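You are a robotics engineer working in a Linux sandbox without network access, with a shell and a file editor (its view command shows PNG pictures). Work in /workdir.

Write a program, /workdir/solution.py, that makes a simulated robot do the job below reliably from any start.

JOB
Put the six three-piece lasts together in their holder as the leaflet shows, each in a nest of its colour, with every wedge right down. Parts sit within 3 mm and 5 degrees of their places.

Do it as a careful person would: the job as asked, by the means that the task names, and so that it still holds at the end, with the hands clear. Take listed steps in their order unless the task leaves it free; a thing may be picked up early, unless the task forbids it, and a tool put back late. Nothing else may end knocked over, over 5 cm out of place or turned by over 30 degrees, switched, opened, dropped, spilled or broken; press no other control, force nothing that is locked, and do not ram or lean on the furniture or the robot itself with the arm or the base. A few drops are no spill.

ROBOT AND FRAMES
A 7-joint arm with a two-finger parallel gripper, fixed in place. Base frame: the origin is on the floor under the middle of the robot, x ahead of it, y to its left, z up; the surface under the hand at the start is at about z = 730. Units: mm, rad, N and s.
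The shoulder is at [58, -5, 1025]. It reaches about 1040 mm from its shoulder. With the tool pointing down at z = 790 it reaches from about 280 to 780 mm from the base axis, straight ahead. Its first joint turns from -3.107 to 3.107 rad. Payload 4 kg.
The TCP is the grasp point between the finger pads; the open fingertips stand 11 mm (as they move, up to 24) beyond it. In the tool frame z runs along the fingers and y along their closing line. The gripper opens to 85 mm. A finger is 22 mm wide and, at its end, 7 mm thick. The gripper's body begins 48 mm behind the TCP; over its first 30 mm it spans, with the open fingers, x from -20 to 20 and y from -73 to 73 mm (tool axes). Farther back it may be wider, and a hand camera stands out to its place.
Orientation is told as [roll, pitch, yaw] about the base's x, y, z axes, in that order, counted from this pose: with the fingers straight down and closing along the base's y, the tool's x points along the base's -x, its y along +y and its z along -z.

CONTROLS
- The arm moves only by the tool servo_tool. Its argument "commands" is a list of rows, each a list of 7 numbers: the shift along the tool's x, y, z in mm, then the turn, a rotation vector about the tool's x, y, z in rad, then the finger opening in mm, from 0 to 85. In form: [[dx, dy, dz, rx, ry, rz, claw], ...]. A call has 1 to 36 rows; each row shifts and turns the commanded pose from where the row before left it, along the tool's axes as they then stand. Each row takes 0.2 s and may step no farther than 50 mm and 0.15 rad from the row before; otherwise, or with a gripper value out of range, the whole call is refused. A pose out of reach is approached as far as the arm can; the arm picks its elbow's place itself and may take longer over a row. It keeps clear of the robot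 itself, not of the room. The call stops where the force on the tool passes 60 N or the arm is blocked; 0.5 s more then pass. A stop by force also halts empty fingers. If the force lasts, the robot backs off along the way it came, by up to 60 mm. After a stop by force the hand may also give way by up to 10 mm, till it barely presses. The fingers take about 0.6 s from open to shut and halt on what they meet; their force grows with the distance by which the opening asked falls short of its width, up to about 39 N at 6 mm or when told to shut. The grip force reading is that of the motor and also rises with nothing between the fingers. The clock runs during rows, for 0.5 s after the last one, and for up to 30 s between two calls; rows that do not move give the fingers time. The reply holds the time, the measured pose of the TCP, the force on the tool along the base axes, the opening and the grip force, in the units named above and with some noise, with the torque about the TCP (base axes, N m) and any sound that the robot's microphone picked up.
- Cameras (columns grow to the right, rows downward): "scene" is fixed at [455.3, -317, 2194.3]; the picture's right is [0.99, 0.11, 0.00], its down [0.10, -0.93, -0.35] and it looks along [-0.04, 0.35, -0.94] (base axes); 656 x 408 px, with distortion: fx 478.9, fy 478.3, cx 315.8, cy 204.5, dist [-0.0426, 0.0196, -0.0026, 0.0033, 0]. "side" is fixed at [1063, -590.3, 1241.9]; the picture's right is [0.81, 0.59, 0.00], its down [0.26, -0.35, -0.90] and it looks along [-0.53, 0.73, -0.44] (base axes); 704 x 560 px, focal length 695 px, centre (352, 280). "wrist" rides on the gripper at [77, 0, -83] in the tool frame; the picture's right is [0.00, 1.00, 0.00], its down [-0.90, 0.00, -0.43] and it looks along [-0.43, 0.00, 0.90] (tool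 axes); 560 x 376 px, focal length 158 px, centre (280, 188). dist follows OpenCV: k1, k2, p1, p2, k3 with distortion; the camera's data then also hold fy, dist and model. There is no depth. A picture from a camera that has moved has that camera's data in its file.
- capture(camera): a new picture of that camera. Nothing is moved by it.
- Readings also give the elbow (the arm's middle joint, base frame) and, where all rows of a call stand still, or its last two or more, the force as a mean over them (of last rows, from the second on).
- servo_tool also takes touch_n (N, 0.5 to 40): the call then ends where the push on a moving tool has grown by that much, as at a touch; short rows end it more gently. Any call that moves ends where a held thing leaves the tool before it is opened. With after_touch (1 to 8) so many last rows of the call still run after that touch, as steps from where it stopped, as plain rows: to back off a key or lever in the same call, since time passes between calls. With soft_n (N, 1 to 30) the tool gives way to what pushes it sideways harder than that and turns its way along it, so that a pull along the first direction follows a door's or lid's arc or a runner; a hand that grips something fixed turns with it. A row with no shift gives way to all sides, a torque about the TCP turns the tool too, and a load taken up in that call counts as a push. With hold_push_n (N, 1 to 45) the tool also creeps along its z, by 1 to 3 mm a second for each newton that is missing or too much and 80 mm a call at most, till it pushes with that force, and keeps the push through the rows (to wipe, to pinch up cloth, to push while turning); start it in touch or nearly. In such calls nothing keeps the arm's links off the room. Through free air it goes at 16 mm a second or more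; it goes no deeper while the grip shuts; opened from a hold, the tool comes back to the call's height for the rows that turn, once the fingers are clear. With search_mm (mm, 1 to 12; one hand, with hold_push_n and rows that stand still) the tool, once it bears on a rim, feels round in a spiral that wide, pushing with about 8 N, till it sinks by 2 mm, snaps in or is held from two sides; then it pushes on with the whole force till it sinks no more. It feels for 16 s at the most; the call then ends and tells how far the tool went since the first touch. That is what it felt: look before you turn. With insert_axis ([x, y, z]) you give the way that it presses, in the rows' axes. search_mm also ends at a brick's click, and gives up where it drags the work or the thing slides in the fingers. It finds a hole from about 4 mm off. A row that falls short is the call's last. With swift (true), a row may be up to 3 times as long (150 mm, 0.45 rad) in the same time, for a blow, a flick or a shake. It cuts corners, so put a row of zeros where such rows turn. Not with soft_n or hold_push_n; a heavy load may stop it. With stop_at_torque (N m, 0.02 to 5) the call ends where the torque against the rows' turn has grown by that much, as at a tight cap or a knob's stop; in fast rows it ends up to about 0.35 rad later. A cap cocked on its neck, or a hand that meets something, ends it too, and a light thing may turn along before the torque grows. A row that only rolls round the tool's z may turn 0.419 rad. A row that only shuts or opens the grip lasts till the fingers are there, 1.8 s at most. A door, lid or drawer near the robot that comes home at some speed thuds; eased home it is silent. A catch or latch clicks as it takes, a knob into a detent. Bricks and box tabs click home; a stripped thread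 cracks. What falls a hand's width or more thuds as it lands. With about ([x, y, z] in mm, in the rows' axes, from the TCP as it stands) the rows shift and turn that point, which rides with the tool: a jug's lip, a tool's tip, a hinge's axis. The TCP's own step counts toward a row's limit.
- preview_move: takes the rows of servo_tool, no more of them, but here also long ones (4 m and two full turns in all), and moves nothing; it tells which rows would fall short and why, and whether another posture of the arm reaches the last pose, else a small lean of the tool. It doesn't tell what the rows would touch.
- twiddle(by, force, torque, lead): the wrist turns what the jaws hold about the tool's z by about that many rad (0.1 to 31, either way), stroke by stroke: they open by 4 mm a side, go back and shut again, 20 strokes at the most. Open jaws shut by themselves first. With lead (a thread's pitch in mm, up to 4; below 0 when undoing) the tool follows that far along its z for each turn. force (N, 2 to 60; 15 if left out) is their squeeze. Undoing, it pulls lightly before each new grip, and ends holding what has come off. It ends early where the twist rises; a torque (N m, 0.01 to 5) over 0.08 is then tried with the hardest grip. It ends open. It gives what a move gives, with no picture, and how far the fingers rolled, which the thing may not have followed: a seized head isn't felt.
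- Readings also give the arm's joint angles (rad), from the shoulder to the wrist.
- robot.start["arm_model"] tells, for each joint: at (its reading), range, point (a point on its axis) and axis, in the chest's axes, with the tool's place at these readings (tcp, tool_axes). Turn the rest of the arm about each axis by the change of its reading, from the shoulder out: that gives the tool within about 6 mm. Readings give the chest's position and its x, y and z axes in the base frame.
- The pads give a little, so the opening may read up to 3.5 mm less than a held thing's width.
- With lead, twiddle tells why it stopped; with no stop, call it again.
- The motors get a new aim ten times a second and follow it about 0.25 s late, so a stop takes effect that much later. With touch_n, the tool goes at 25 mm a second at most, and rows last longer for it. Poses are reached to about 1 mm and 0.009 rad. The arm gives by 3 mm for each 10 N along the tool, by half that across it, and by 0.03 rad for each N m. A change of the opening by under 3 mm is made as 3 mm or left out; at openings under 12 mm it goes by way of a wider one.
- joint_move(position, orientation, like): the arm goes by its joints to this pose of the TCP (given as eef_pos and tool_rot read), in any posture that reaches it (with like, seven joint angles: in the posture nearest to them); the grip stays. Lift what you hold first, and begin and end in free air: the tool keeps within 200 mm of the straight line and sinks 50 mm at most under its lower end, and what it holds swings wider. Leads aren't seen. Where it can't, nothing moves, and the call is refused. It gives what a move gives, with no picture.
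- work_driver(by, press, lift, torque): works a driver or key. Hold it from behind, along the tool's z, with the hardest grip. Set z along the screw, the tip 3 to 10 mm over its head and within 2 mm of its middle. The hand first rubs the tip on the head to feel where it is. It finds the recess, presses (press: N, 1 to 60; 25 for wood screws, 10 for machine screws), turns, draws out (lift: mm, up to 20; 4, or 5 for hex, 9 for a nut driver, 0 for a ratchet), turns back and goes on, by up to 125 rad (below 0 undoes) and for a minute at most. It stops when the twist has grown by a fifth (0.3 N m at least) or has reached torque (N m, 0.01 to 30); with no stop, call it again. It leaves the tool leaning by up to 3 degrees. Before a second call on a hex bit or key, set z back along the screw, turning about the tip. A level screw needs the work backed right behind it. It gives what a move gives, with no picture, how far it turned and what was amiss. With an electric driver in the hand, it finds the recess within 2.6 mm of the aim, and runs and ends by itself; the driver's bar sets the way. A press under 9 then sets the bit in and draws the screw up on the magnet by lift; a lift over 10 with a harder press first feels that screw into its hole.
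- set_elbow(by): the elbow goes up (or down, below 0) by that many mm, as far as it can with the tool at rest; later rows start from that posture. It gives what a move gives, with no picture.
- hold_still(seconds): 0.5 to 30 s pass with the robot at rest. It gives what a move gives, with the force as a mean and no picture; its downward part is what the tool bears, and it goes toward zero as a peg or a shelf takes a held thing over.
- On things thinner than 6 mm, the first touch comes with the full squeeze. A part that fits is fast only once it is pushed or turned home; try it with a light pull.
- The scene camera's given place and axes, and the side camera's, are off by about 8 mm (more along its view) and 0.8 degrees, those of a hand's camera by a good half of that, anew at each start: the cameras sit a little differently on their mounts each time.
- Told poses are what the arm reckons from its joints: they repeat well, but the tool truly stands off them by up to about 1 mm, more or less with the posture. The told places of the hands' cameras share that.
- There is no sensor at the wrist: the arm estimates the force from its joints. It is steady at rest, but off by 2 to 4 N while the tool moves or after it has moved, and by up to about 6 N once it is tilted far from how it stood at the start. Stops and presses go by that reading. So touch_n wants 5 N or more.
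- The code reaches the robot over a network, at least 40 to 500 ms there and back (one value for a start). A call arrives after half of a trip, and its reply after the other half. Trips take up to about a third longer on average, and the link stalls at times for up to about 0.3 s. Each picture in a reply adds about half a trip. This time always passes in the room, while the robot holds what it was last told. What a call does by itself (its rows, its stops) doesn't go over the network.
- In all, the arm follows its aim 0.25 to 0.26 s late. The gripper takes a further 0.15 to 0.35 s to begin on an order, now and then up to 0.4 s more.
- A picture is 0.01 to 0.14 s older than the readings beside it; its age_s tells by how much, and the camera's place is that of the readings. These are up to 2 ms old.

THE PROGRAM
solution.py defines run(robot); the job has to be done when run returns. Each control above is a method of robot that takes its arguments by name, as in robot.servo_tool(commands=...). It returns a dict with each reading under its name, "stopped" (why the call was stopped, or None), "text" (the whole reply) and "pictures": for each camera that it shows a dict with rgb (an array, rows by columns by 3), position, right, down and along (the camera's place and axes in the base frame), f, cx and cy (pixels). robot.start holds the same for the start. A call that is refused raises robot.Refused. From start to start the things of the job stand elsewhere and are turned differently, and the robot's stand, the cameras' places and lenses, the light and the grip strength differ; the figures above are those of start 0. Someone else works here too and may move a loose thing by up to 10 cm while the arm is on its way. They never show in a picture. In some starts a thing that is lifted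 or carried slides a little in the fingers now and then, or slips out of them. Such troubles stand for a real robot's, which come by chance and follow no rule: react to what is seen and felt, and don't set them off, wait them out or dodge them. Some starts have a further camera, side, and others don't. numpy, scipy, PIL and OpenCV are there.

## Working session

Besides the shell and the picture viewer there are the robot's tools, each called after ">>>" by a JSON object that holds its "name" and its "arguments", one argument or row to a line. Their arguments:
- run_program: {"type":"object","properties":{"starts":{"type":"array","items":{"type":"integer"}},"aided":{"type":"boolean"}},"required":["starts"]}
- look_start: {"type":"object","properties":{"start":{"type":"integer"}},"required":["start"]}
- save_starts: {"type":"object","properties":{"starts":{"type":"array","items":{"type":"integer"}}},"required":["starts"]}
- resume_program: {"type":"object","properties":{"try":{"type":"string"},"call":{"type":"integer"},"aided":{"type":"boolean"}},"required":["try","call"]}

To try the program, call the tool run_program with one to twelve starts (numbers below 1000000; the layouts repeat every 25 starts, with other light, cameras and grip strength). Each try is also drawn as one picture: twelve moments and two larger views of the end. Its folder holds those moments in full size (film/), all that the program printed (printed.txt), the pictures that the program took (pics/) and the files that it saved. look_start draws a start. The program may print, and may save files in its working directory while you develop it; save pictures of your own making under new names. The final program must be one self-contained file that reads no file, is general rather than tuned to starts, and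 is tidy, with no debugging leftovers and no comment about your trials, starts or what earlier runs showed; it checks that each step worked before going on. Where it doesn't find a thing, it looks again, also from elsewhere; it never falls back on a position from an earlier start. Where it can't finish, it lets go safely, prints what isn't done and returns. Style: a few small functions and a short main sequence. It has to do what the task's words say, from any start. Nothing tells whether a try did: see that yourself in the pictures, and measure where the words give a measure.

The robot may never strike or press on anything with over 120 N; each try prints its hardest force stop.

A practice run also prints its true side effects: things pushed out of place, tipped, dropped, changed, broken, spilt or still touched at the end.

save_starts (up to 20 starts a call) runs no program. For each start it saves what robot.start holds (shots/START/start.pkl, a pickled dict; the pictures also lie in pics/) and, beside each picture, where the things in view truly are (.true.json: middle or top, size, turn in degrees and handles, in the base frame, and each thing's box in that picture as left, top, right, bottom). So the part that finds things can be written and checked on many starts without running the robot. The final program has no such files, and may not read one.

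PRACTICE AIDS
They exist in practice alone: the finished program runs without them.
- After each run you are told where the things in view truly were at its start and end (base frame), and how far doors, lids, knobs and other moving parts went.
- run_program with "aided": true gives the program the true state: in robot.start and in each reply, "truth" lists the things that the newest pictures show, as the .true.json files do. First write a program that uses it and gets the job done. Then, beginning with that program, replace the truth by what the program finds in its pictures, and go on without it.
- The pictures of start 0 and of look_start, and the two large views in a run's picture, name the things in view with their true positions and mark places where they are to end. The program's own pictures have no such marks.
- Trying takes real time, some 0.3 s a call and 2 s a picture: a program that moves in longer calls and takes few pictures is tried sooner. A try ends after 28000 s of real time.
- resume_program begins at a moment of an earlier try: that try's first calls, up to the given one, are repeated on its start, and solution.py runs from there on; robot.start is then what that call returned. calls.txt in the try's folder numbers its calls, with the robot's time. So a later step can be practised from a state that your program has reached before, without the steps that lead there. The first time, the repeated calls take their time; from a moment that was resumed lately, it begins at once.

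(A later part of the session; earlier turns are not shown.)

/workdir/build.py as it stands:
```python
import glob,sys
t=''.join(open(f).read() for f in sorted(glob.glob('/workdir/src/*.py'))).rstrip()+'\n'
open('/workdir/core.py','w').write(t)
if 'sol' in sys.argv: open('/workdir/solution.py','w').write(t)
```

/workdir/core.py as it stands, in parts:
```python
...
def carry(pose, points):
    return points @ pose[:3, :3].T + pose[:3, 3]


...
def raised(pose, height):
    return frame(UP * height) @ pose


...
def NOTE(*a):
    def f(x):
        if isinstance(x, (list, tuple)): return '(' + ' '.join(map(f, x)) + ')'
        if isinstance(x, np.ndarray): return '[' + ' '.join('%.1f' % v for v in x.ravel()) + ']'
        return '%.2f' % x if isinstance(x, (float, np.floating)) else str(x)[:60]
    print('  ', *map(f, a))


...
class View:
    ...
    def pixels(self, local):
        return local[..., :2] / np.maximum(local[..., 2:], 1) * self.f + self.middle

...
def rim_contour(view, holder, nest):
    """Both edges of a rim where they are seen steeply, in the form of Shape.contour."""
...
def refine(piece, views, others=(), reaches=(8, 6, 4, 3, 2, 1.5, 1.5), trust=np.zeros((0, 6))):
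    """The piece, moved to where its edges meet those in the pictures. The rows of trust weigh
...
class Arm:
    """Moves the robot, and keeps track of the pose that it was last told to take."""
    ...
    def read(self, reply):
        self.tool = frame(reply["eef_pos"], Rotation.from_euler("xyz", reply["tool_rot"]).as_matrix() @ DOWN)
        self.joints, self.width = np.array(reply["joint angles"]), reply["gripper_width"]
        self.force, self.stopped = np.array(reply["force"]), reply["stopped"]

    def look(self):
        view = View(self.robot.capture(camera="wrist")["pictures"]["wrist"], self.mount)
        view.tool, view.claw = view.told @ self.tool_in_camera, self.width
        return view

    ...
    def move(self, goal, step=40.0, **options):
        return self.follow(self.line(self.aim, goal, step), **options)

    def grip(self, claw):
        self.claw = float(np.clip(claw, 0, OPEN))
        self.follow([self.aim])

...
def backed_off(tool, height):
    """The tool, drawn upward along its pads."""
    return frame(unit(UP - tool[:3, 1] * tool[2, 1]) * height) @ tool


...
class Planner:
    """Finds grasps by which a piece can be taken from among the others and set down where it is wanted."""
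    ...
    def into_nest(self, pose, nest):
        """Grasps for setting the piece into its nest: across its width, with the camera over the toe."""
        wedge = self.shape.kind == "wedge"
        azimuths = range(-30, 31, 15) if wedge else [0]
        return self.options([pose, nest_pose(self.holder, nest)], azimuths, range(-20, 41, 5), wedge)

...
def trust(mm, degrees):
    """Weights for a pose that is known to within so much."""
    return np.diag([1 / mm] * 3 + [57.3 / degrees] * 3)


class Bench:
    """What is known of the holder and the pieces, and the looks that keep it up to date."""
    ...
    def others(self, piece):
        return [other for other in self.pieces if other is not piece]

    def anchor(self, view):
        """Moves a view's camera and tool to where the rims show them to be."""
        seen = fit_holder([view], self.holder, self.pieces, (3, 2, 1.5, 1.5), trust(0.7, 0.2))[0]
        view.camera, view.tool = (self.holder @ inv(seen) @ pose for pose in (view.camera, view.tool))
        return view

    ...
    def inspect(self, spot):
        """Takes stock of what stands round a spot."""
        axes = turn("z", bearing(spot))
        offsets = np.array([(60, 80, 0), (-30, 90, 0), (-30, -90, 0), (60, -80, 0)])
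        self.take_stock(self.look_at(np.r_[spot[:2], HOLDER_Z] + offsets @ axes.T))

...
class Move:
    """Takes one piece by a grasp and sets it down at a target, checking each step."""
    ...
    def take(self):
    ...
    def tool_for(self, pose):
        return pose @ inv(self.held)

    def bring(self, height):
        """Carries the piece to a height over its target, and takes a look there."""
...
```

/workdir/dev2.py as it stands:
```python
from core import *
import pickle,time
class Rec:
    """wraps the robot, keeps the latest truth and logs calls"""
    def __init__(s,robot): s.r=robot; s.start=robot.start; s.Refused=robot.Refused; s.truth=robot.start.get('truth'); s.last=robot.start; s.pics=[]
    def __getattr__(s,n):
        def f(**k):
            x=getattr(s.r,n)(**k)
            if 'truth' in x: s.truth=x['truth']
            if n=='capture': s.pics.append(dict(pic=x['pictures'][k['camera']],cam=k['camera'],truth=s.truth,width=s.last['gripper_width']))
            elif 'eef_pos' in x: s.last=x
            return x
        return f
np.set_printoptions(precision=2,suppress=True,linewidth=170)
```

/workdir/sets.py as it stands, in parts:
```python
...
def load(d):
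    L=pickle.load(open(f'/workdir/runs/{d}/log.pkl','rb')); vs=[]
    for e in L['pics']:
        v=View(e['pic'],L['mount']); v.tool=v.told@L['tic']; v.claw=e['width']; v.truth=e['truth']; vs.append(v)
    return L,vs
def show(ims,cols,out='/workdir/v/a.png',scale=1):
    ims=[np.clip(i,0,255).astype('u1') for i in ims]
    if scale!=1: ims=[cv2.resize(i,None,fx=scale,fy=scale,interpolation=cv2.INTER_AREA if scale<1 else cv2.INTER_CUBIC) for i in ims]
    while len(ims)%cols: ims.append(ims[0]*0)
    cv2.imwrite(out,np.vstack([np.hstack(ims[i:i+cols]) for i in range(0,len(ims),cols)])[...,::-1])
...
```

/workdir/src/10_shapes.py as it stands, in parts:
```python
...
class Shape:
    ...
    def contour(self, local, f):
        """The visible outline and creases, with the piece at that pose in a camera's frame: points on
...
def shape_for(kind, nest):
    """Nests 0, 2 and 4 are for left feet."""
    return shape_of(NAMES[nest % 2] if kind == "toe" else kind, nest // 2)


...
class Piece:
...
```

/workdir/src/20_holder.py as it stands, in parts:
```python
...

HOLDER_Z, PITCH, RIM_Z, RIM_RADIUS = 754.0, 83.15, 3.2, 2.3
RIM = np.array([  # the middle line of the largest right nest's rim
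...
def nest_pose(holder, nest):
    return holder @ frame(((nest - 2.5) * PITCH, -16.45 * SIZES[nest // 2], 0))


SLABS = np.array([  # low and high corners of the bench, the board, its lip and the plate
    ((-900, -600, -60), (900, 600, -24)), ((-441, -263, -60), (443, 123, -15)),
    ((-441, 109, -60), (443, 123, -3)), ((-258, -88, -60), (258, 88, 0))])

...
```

View /workdir/v/a.png

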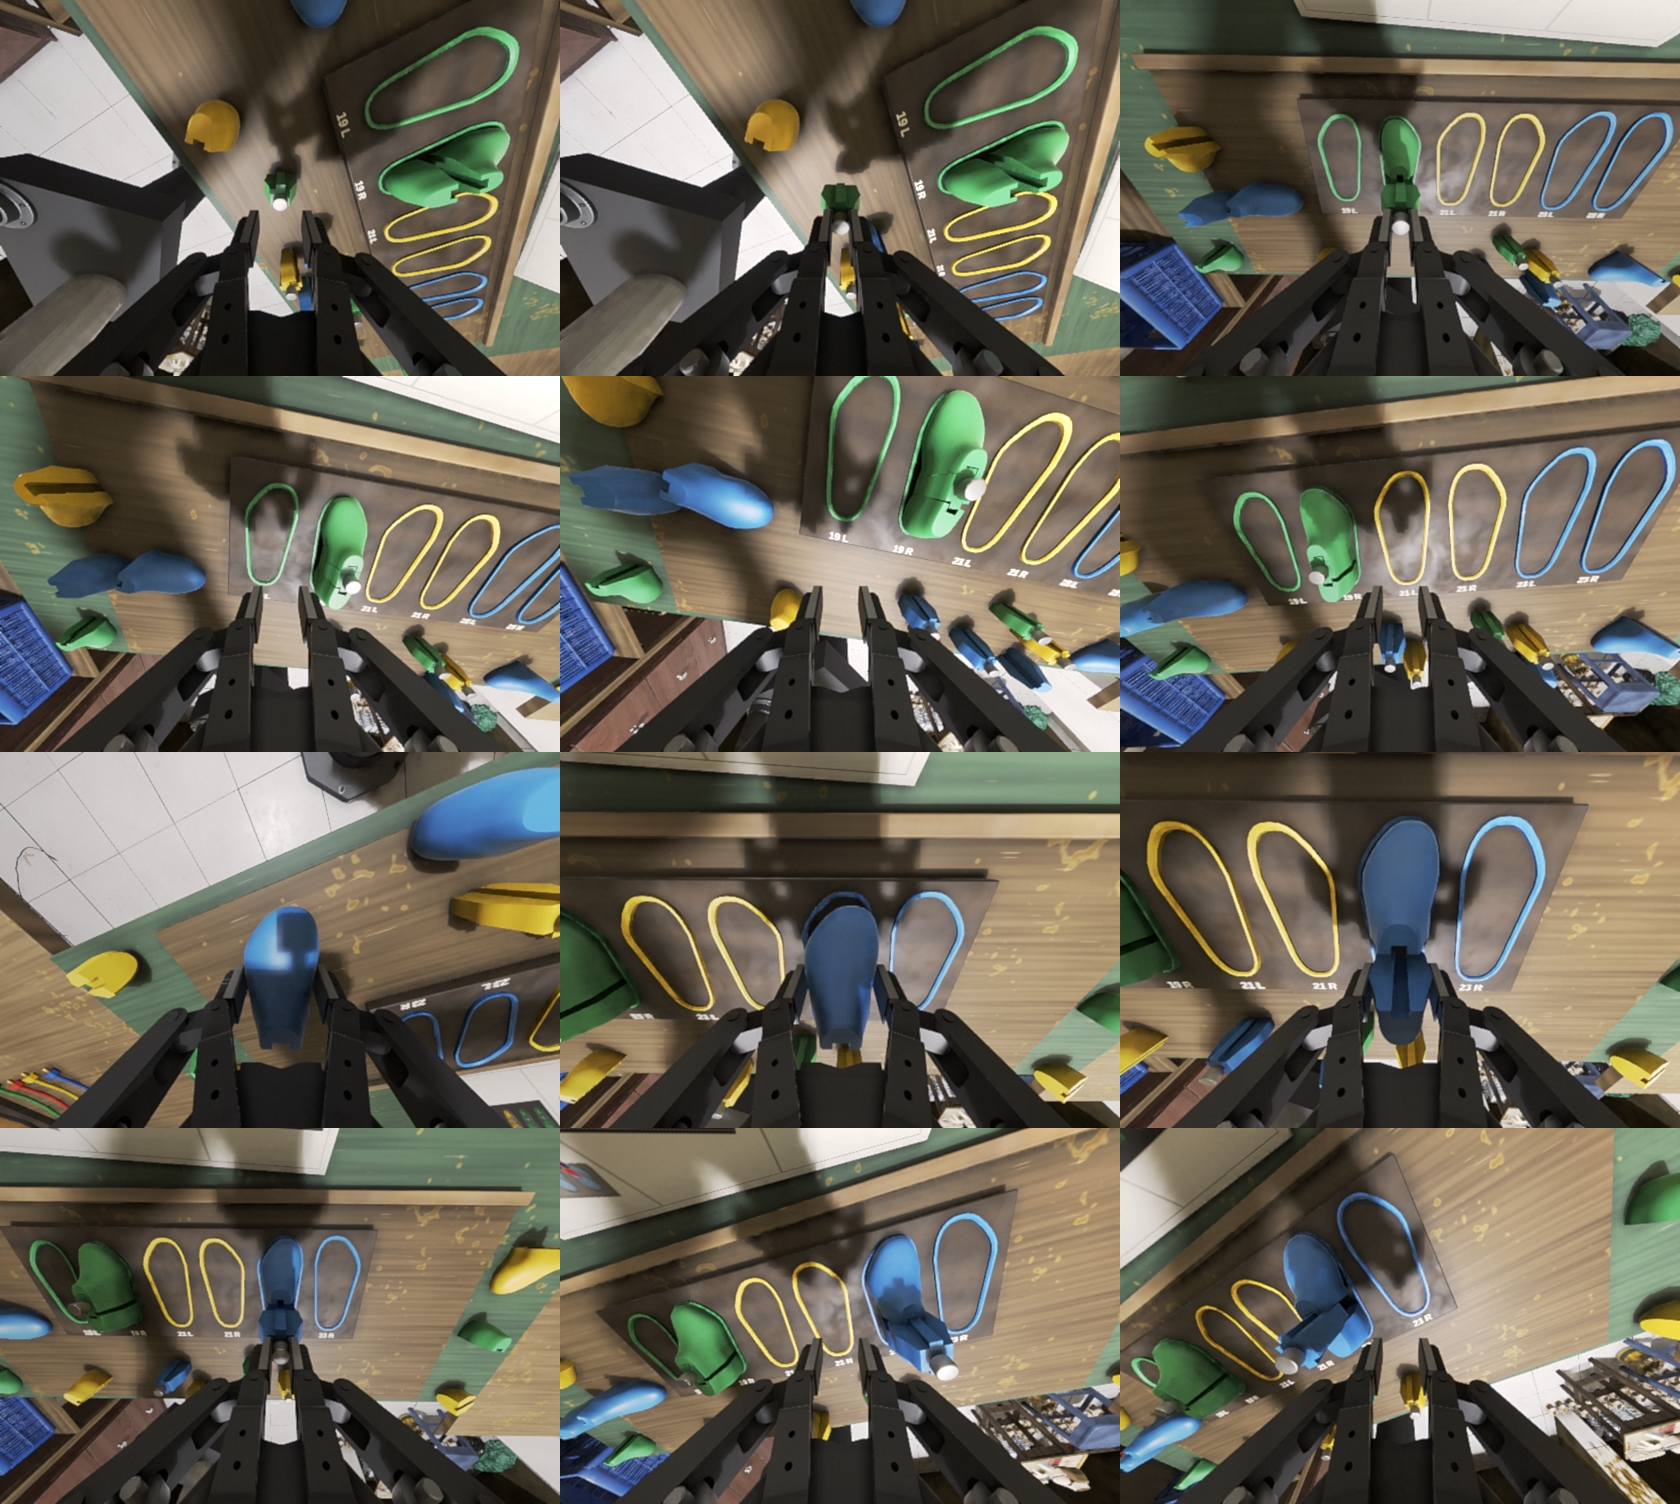

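```bash
cd /workdir && python3 - <<'E'
s=open('src/20_holder.py').read()
s=s.replace("754.0, 83.15, 3.2, 2.3","755.0, 83.15, 2.3, 2.3").replace("600, -24)","600, -25)").replace("123, -15)","123, -16)").replace("123, -3)","123, -4)")
open('src/20_holder.py','w').write(s)
E
python3 build.py; cat >> sets.py <<'E'
def overlay(v,pieces,holder=None,n=420,span=None,at=None):
    pts=[]
    for p in pieces:
        l,nr,o,w=p.shape.contour(inv(v.camera)@p.pose,v.f*2); pts+=[(u,(255,0,0) if k else (255,255,0)) for u,k in zip(v.pixels(l),o)]
    uv=np.array([u for u,c in pts]); c=(uv.min(0)+uv.max(0))/2 if at is None else np.array(at); s=n/(span or np.ptp(uv,axis=0).max()+24)
    if holder is not None:
        for k in range(6): pts+=[(u,(255,0,255)) for u in v.pixels(rim_contour(v,holder,k)[0])]
    im=cv2.warpAffine(255*(v.rgb/255)**.75,np.array([[s,0,n/2-s*c[0]],[0,s,n/2-s*c[1]]]),(n,n),flags=cv2.INTER_CUBIC)
    for u,col in pts: cv2.circle(im,tuple(np.round((u-c)*s+n/2).astype(int).tolist()),1,col,-1)
    return im
E
sed -n 150,175p runs/008_start10/calls.txt | cut -c1-150; python3 - <<'E'
from sets import *
L,vs=load('008_start10'); H=raised(L['holder'],1); b=Bench(None); b.holder=H; T=nest_pose(H,4); ims=[]
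def rel(p): return (p.middle-carry(T,p.shape.middle))@T[:3,:3],Rotation.from_matrix((inv(T)@p.pose)[:3,:3]).as_rotvec(degrees=True),round(p.match,2)
toe=Piece(shape_for('toe',4),raised(T,21)); b.pieces=[toe]; v=b.anchor(vs[58]); p=refine(toe,[v],[],(4,3,2,1.5,1.5),trust(1.5,2)); print('hover',rel(p)); ims.append(overlay(v,[p],H))
toe.pose=T
for i in (59,60,61,62,65):
    v=b.anchor(vs[i]); p=refine(toe,[v],[],(4,3,2,1.5,1.5),np.diag([.1,.1,5,500,500,5])); print(i,rel(p)); ims.append(overlay(v,[p],H))
show(ims,3)
E
```

```text
150 229.9 s servo_tool
151 230.0 s capture
152 231.5 s servo_tool
153 231.6 s capture
154 233.5 s servo_tool
155 233.6 s capture
156 235.1 s servo_tool
157 235.2 s capture
158 242.8 s servo_tool
159 242.9 s capture
160 243.9 s servo_tool
161 246.8 s servo_tool
162 248.5 s servo_tool
163 249.7 s servo_tool
164 249.8 s capture
165 254.3 s servo_tool
166 254.4 s capture
167 255.5 s servo_tool
168 258.2 s servo_tool
169 259.5 s servo_tool
170 260.9 s servo_tool
171 262.7 s servo_tool
172 262.8 s capture
173 264.2 s servo_tool
174 264.3 s capture
175 266.2 s servo_tool
hover (array([ 3.1 , -0.17, 21.12]), array([-0.95, -0.35,  0.79]), np.float64(0.76))
59 (array([1.23, 1.35, 0.02]), array([ 0.01, -0.02, -0.89]), np.float64(0.59))
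60 (array([1.16, 1.  , 0.05]), array([ 0.02, -0.03, -0.31]), np.float64(0.69))
61 (array([ 1.07,  0.51, -0.04]), array([-0.  ,  0.02,  0.93]), np.float64(0.64))
62 (array([1.75, 1.15, 0.03]), array([ 0.02, -0.  , -0.15]), np.float64(0.62))
65 (array([1.51, 0.95, 0.29]), array([ 0.07, -0.  , -0.16]), np.float64(0.56))
```

View /workdir/v/a.png

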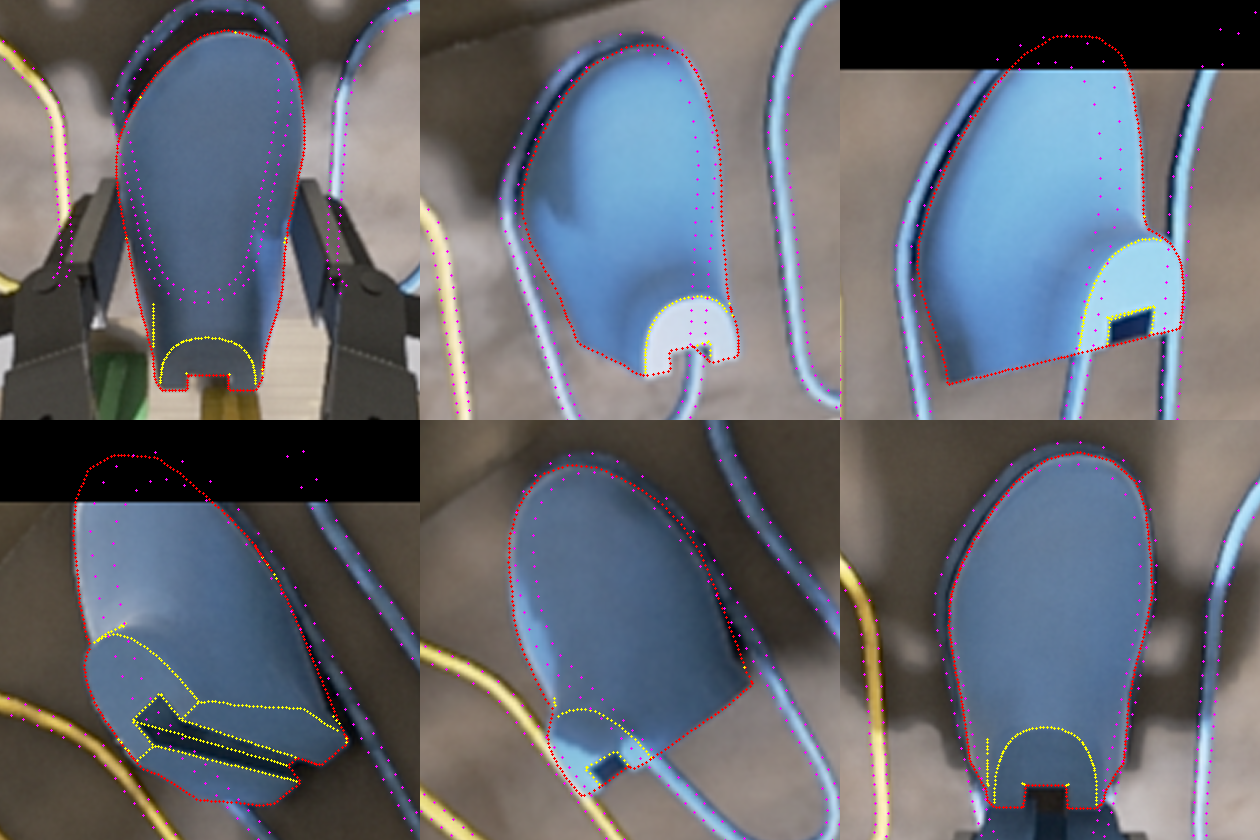

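```bash
cd /workdir && python3 - <<'E'
from sets import *
L,vs=load('008_start10'); print(inv(L['tic'])); print(L['mount'])
s=open('dev2.py').read()
s=s.replace("width=s.last['gripper_width']))","width=s.last['gripper_width'],last={k:v for k,v in s.last.items() if k not in('pictures','truth')}))")
open('dev2.py','w').write(s)
E
cat > solution.py <<'E'
import sys; sys.path.insert(0,'/workdir')
from sets import *
def run(robot):
    robot=Rec(robot); arm=Arm(robot); bench=Bench(arm)
    L=pickle.load(open('/workdir/runs/008_start10/log.pkl','rb')); bench.holder=raised(L['holder'],1); arm.mount=L['mount']
    try:
        for nest,kind,spot in ((4,'toe',(620,-35,769)),(2,'heel',(221,387,767))):
            bench.inspect(np.array(spot,float)); p=min(bench.pieces,key=lambda p:norm(p.middle-spot))
            w=Planner(bench.holder,p,bench.others(p)).into_nest(p.pose,nest); T=nest_pose(bench.holder,nest)
            m=Move(bench,p,w[0][1],T); m.take()
            def see(tag):
                v=arm.look(); d=inv(arm.tool)@v.tool; told=v.tool; bench.anchor(v)
                q=refine(Piece(p.shape,v.tool@m.held if tag!='up' else T),[v],bench.others(p),(4,3,2,1.5,1.5),trust(1.5,2))
                NOTE(tag,'seen',(q.middle-carry(T,q.shape.middle))@T[:3,:3],'told',(carry(arm.tool@m.held,q.shape.middle)-carry(T,q.shape.middle))@T[:3,:3],'tool diff',d[:3,3],'anchor',(v.tool[:3,3]-told[:3,3])@T[:3,:3],'aim err',(inv(arm.aim)@arm.tool)[:3,3],q.match,arm.width,arm.force)
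            view,c=m.bring(22); see('hover'); t=c@T
            arm.move(m.tool_for(raised(t,7)),8); see('7')
            arm.move(m.tool_for(raised(t,2)),1.2); see('2')
            arm.move(m.tool_for(raised(t,-3)),1.2,touch_n=6); see('down')
            arm.grip(arm.width+14); see('open')
            arm.move(backed_off(arm.aim,55),15); p.pose=T; see('up')
    finally:
        pickle.dump(dict(pics=robot.pics,holder=bench.holder,mount=arm.mount,tic=arm.tool_in_camera),open('log.pkl','wb'))
E
```

```text
[[ -0.    -0.9   -0.43  76.2 ]
 [  1.    -0.    -0.    -1.15]
 [ -0.    -0.43   0.9  -82.9 ]
 [  0.     0.     0.     1.  ]]
[[ 1.    0.01  0.   -1.  ]
 [-0.01  1.   -0.   -1.85]
 [-0.    0.    1.   -1.43]
 [ 0.    0.    0.    1.  ]]
```

>>> {"name": "run_program", "arguments": {
  "starts": [10],
  "aided": true
}}

```text
start 10: the program ran to its end; ended at 84 s after 57 calls; force stops 0; side effects: none; picture: runs/009_start10/film.png
truly, at the start (base frame, mm): left last toe middle [44.0, 529.0, 756.0], turned 134.0 degrees; last heel middle [835.0, -54.0, 756.0], turned 130.0 degrees; last wedge middle [495.0, 184.0, 772.0], turned -45.0 degrees; right last toe middle [793.0, -146.0, 756.0], turned -73.0 degrees; last heel middle [165.0, 491.0, 765.0], turned 1.0 degrees; last wedge middle [304.0, 345.0, 772.0], turned 19.0 degrees; left last toe middle [916.0, 12.0, 758.0], turned 139.0 degrees; last heel middle [221.0, 387.0, 767.0], turned 177.0 degrees; last wedge middle [368.0, 219.0, 774.0], turned -50.0 degrees; right last toe middle [247.0, 658.0, 767.0], turned 75.0 degrees; last heel middle [738.0, -196.0, 748.0], turned 54.0 degrees; last wedge middle [517.0, 111.0, 774.0], turned -45.0 degrees; left last toe middle [620.0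, -35.0, 769.0], turned 113.0 degrees; last heel middle [201.0, 581.0, 769.0], turned 47.0 degrees; last wedge middle [424.0, 163.0, 776.0], turned -41.0 degrees; right last toe middle [265.0, 525.0, 769.0], turned -158.0 degrees
truly, at the end (base frame, mm): left last toe middle [44.0, 529.0, 756.0], turned 134.0 degrees; last heel middle [835.0, -54.0, 756.0], turned 130.0 degrees; last wedge middle [495.0, 184.0, 772.0], turned -45.0 degrees; right last toe middle [793.0, -146.0, 756.0], turned -73.0 degrees; last heel middle [165.0, 491.0, 765.0], turned 1.0 degrees; last wedge middle [304.0, 345.0, 772.0], turned 19.0 degrees; left last toe middle [916.0, 12.0, 758.0], turned 139.0 degrees; last heel middle [490.0, 341.0, 783.0], turned -44.0 degrees; last wedge middle [368.0, 219.0, 774.0], turned -50.0 degrees; right last toe middle [247.0, 658.0, 767.0], turned 75.0 degrees; last heel middle [738.0, -196.0, 748.0], turned 54.0 degrees; last wedge middle [517.0, 111.0, 774.0], turned -45.0 degrees; left last toe middle [659.0, 275.0, 785.0], turned -45.0 degrees; last heel middle [201.0, 581.0, 769.0], turned 47.0 degrees; last wedge middle [424.0, 163.0, 776.0], turned -41.0 degrees; right last toe middle [265.0, 525.0, 769.0], turned -158.0 degrees
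   pre 0.92 [-0.3 0.1 0.0] 0.10 False
   grip 53.20 53.16 [0.4 0.3 0.7]
   hold 0.87 [-0.2 -2.0 0.3] [-0.3 1.2 -0.4] 53.20
   hold 0.82 [0.5 0.1 -0.3] [-0.2 -0.2 -0.4] 53.20
   anchor [-0.0 0.3 0.1] 0.07
   hover seen [2.3 0.8 22.1] told [-0.5 0.7 22.2] tool diff [0.4 2.4 0.2] anchor [0.4 -0.3 0.1] aim err [0.1 -0.4 0.1] 0.83 53.20 [-0.5 1.1 -1.9]
   7 seen [2.7 0.4 6.6] told [-0.3 0.1 6.2] tool diff [0.3 2.3 -0.3] anchor [0.6 -0.2 0.0] aim err [-0.0 -0.1 0.6] 0.81 53.20 [-0.4 -0.2 -1.7]
   2 seen [2.5 0.8 2.1] told [-0.4 0.3 2.3] tool diff [0.6 2.3 0.1] anchor [0.4 -0.3 -0.2] aim err [0.1 -0.1 -0.2] 0.70 53.20 [-0.6 0.8 -1.8]
   down seen [1.4 0.9 0.2] told [-1.4 0.5 0.4] tool diff [0.6 2.1 0.2] anchor [0.5 -0.5 -0.1] aim err [-0.0 0.0 0.0] 0.66 53.20 [-1.1 0.5 -0.1]
   open seen [1.6 0.9 -0.0] told [-0.4 0.3 0.4] tool diff [0.4 2.3 0.1] anchor [0.4 -0.3 -0.2] aim err [-0.1 0.7 -0.0] 0.66 67.20 [0.0 0.6 -0.5]
   up seen [0.7 1.3 1.5] told [0.8 -0.3 55.8] tool diff [0.7 2.2 -0.0] anchor [0.3 -0.4 -0.5] aim err [-0.6 1.3 -0.3] 0.57 67.20 [-0.9 0.2 -1.3]
   pre 0.82 [-0.3 -0.6 0.3] 0.14 False
   grip 40.30 40.46 [0.3 -0.2 0.9]
   hold 0.78 [-0.5 -1.1 -0.3] [-0.0 1.0 -1.2] 40.30
   hold 0.71 [0.2 -0.1 -0.4] [-0.0 -0.2 0.4] 40.30
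   anchor [-0.0 0.2 0.1] 0.36
   hover seen [1.8 1.4 22.3] told [-0.8 1.0 22.2] tool diff [0.4 2.1 -0.0] anchor [0.5 0.0 -0.1] aim err [0.6 -0.6 0.1] 0.71 40.30 [-0.8 0.5 -1.0]
   7 seen [1.7 0.6 6.6] told [-0.7 0.4 6.7] tool diff [0.6 2.2 -0.2] anchor [0.1 -0.3 0.1] aim err [0.3 -0.3 0.3] 0.70 40.30 [-0.7 0.4 -0.2]
   2 seen [1.9 0.5 2.0] told [-0.4 0.6 2.2] tool diff [0.4 2.3 -0.0] anchor [0.1 -0.2 0.2] aim err [0.4 -0.1 -0.1] 0.71 40.30 [-0.5 1.2 0.0]
   down seen [1.8 0.8 0.3] told [-0.5 0.8 0.9] tool diff [0.8 2.2 -0.0] anchor [0.1 -0.5 -0.2] aim err [-0.0 0.0 0.0] 0.75 40.30 [-0.9 0.7 0.9]
   open seen [1.8 0.7 0.4] told [-0.5 0.9 0.9] tool diff [0.7 2.1 -0.0] anchor [0.1 -0.5 -0.1] aim err [0.1 0.1 -0.0] 0.82 54.30 [-0.8 0.8 0.6]
   up seen [1.6 0.8 -0.4] told [-1.3 0.5 55.6] tool diff [0.6 2.3 0.1] anchor [0.0 -0.1 -0.2] aim err [-0.3 -0.4 0.2] 0.65 54.30 [0.4 1.4 -0.7]
```

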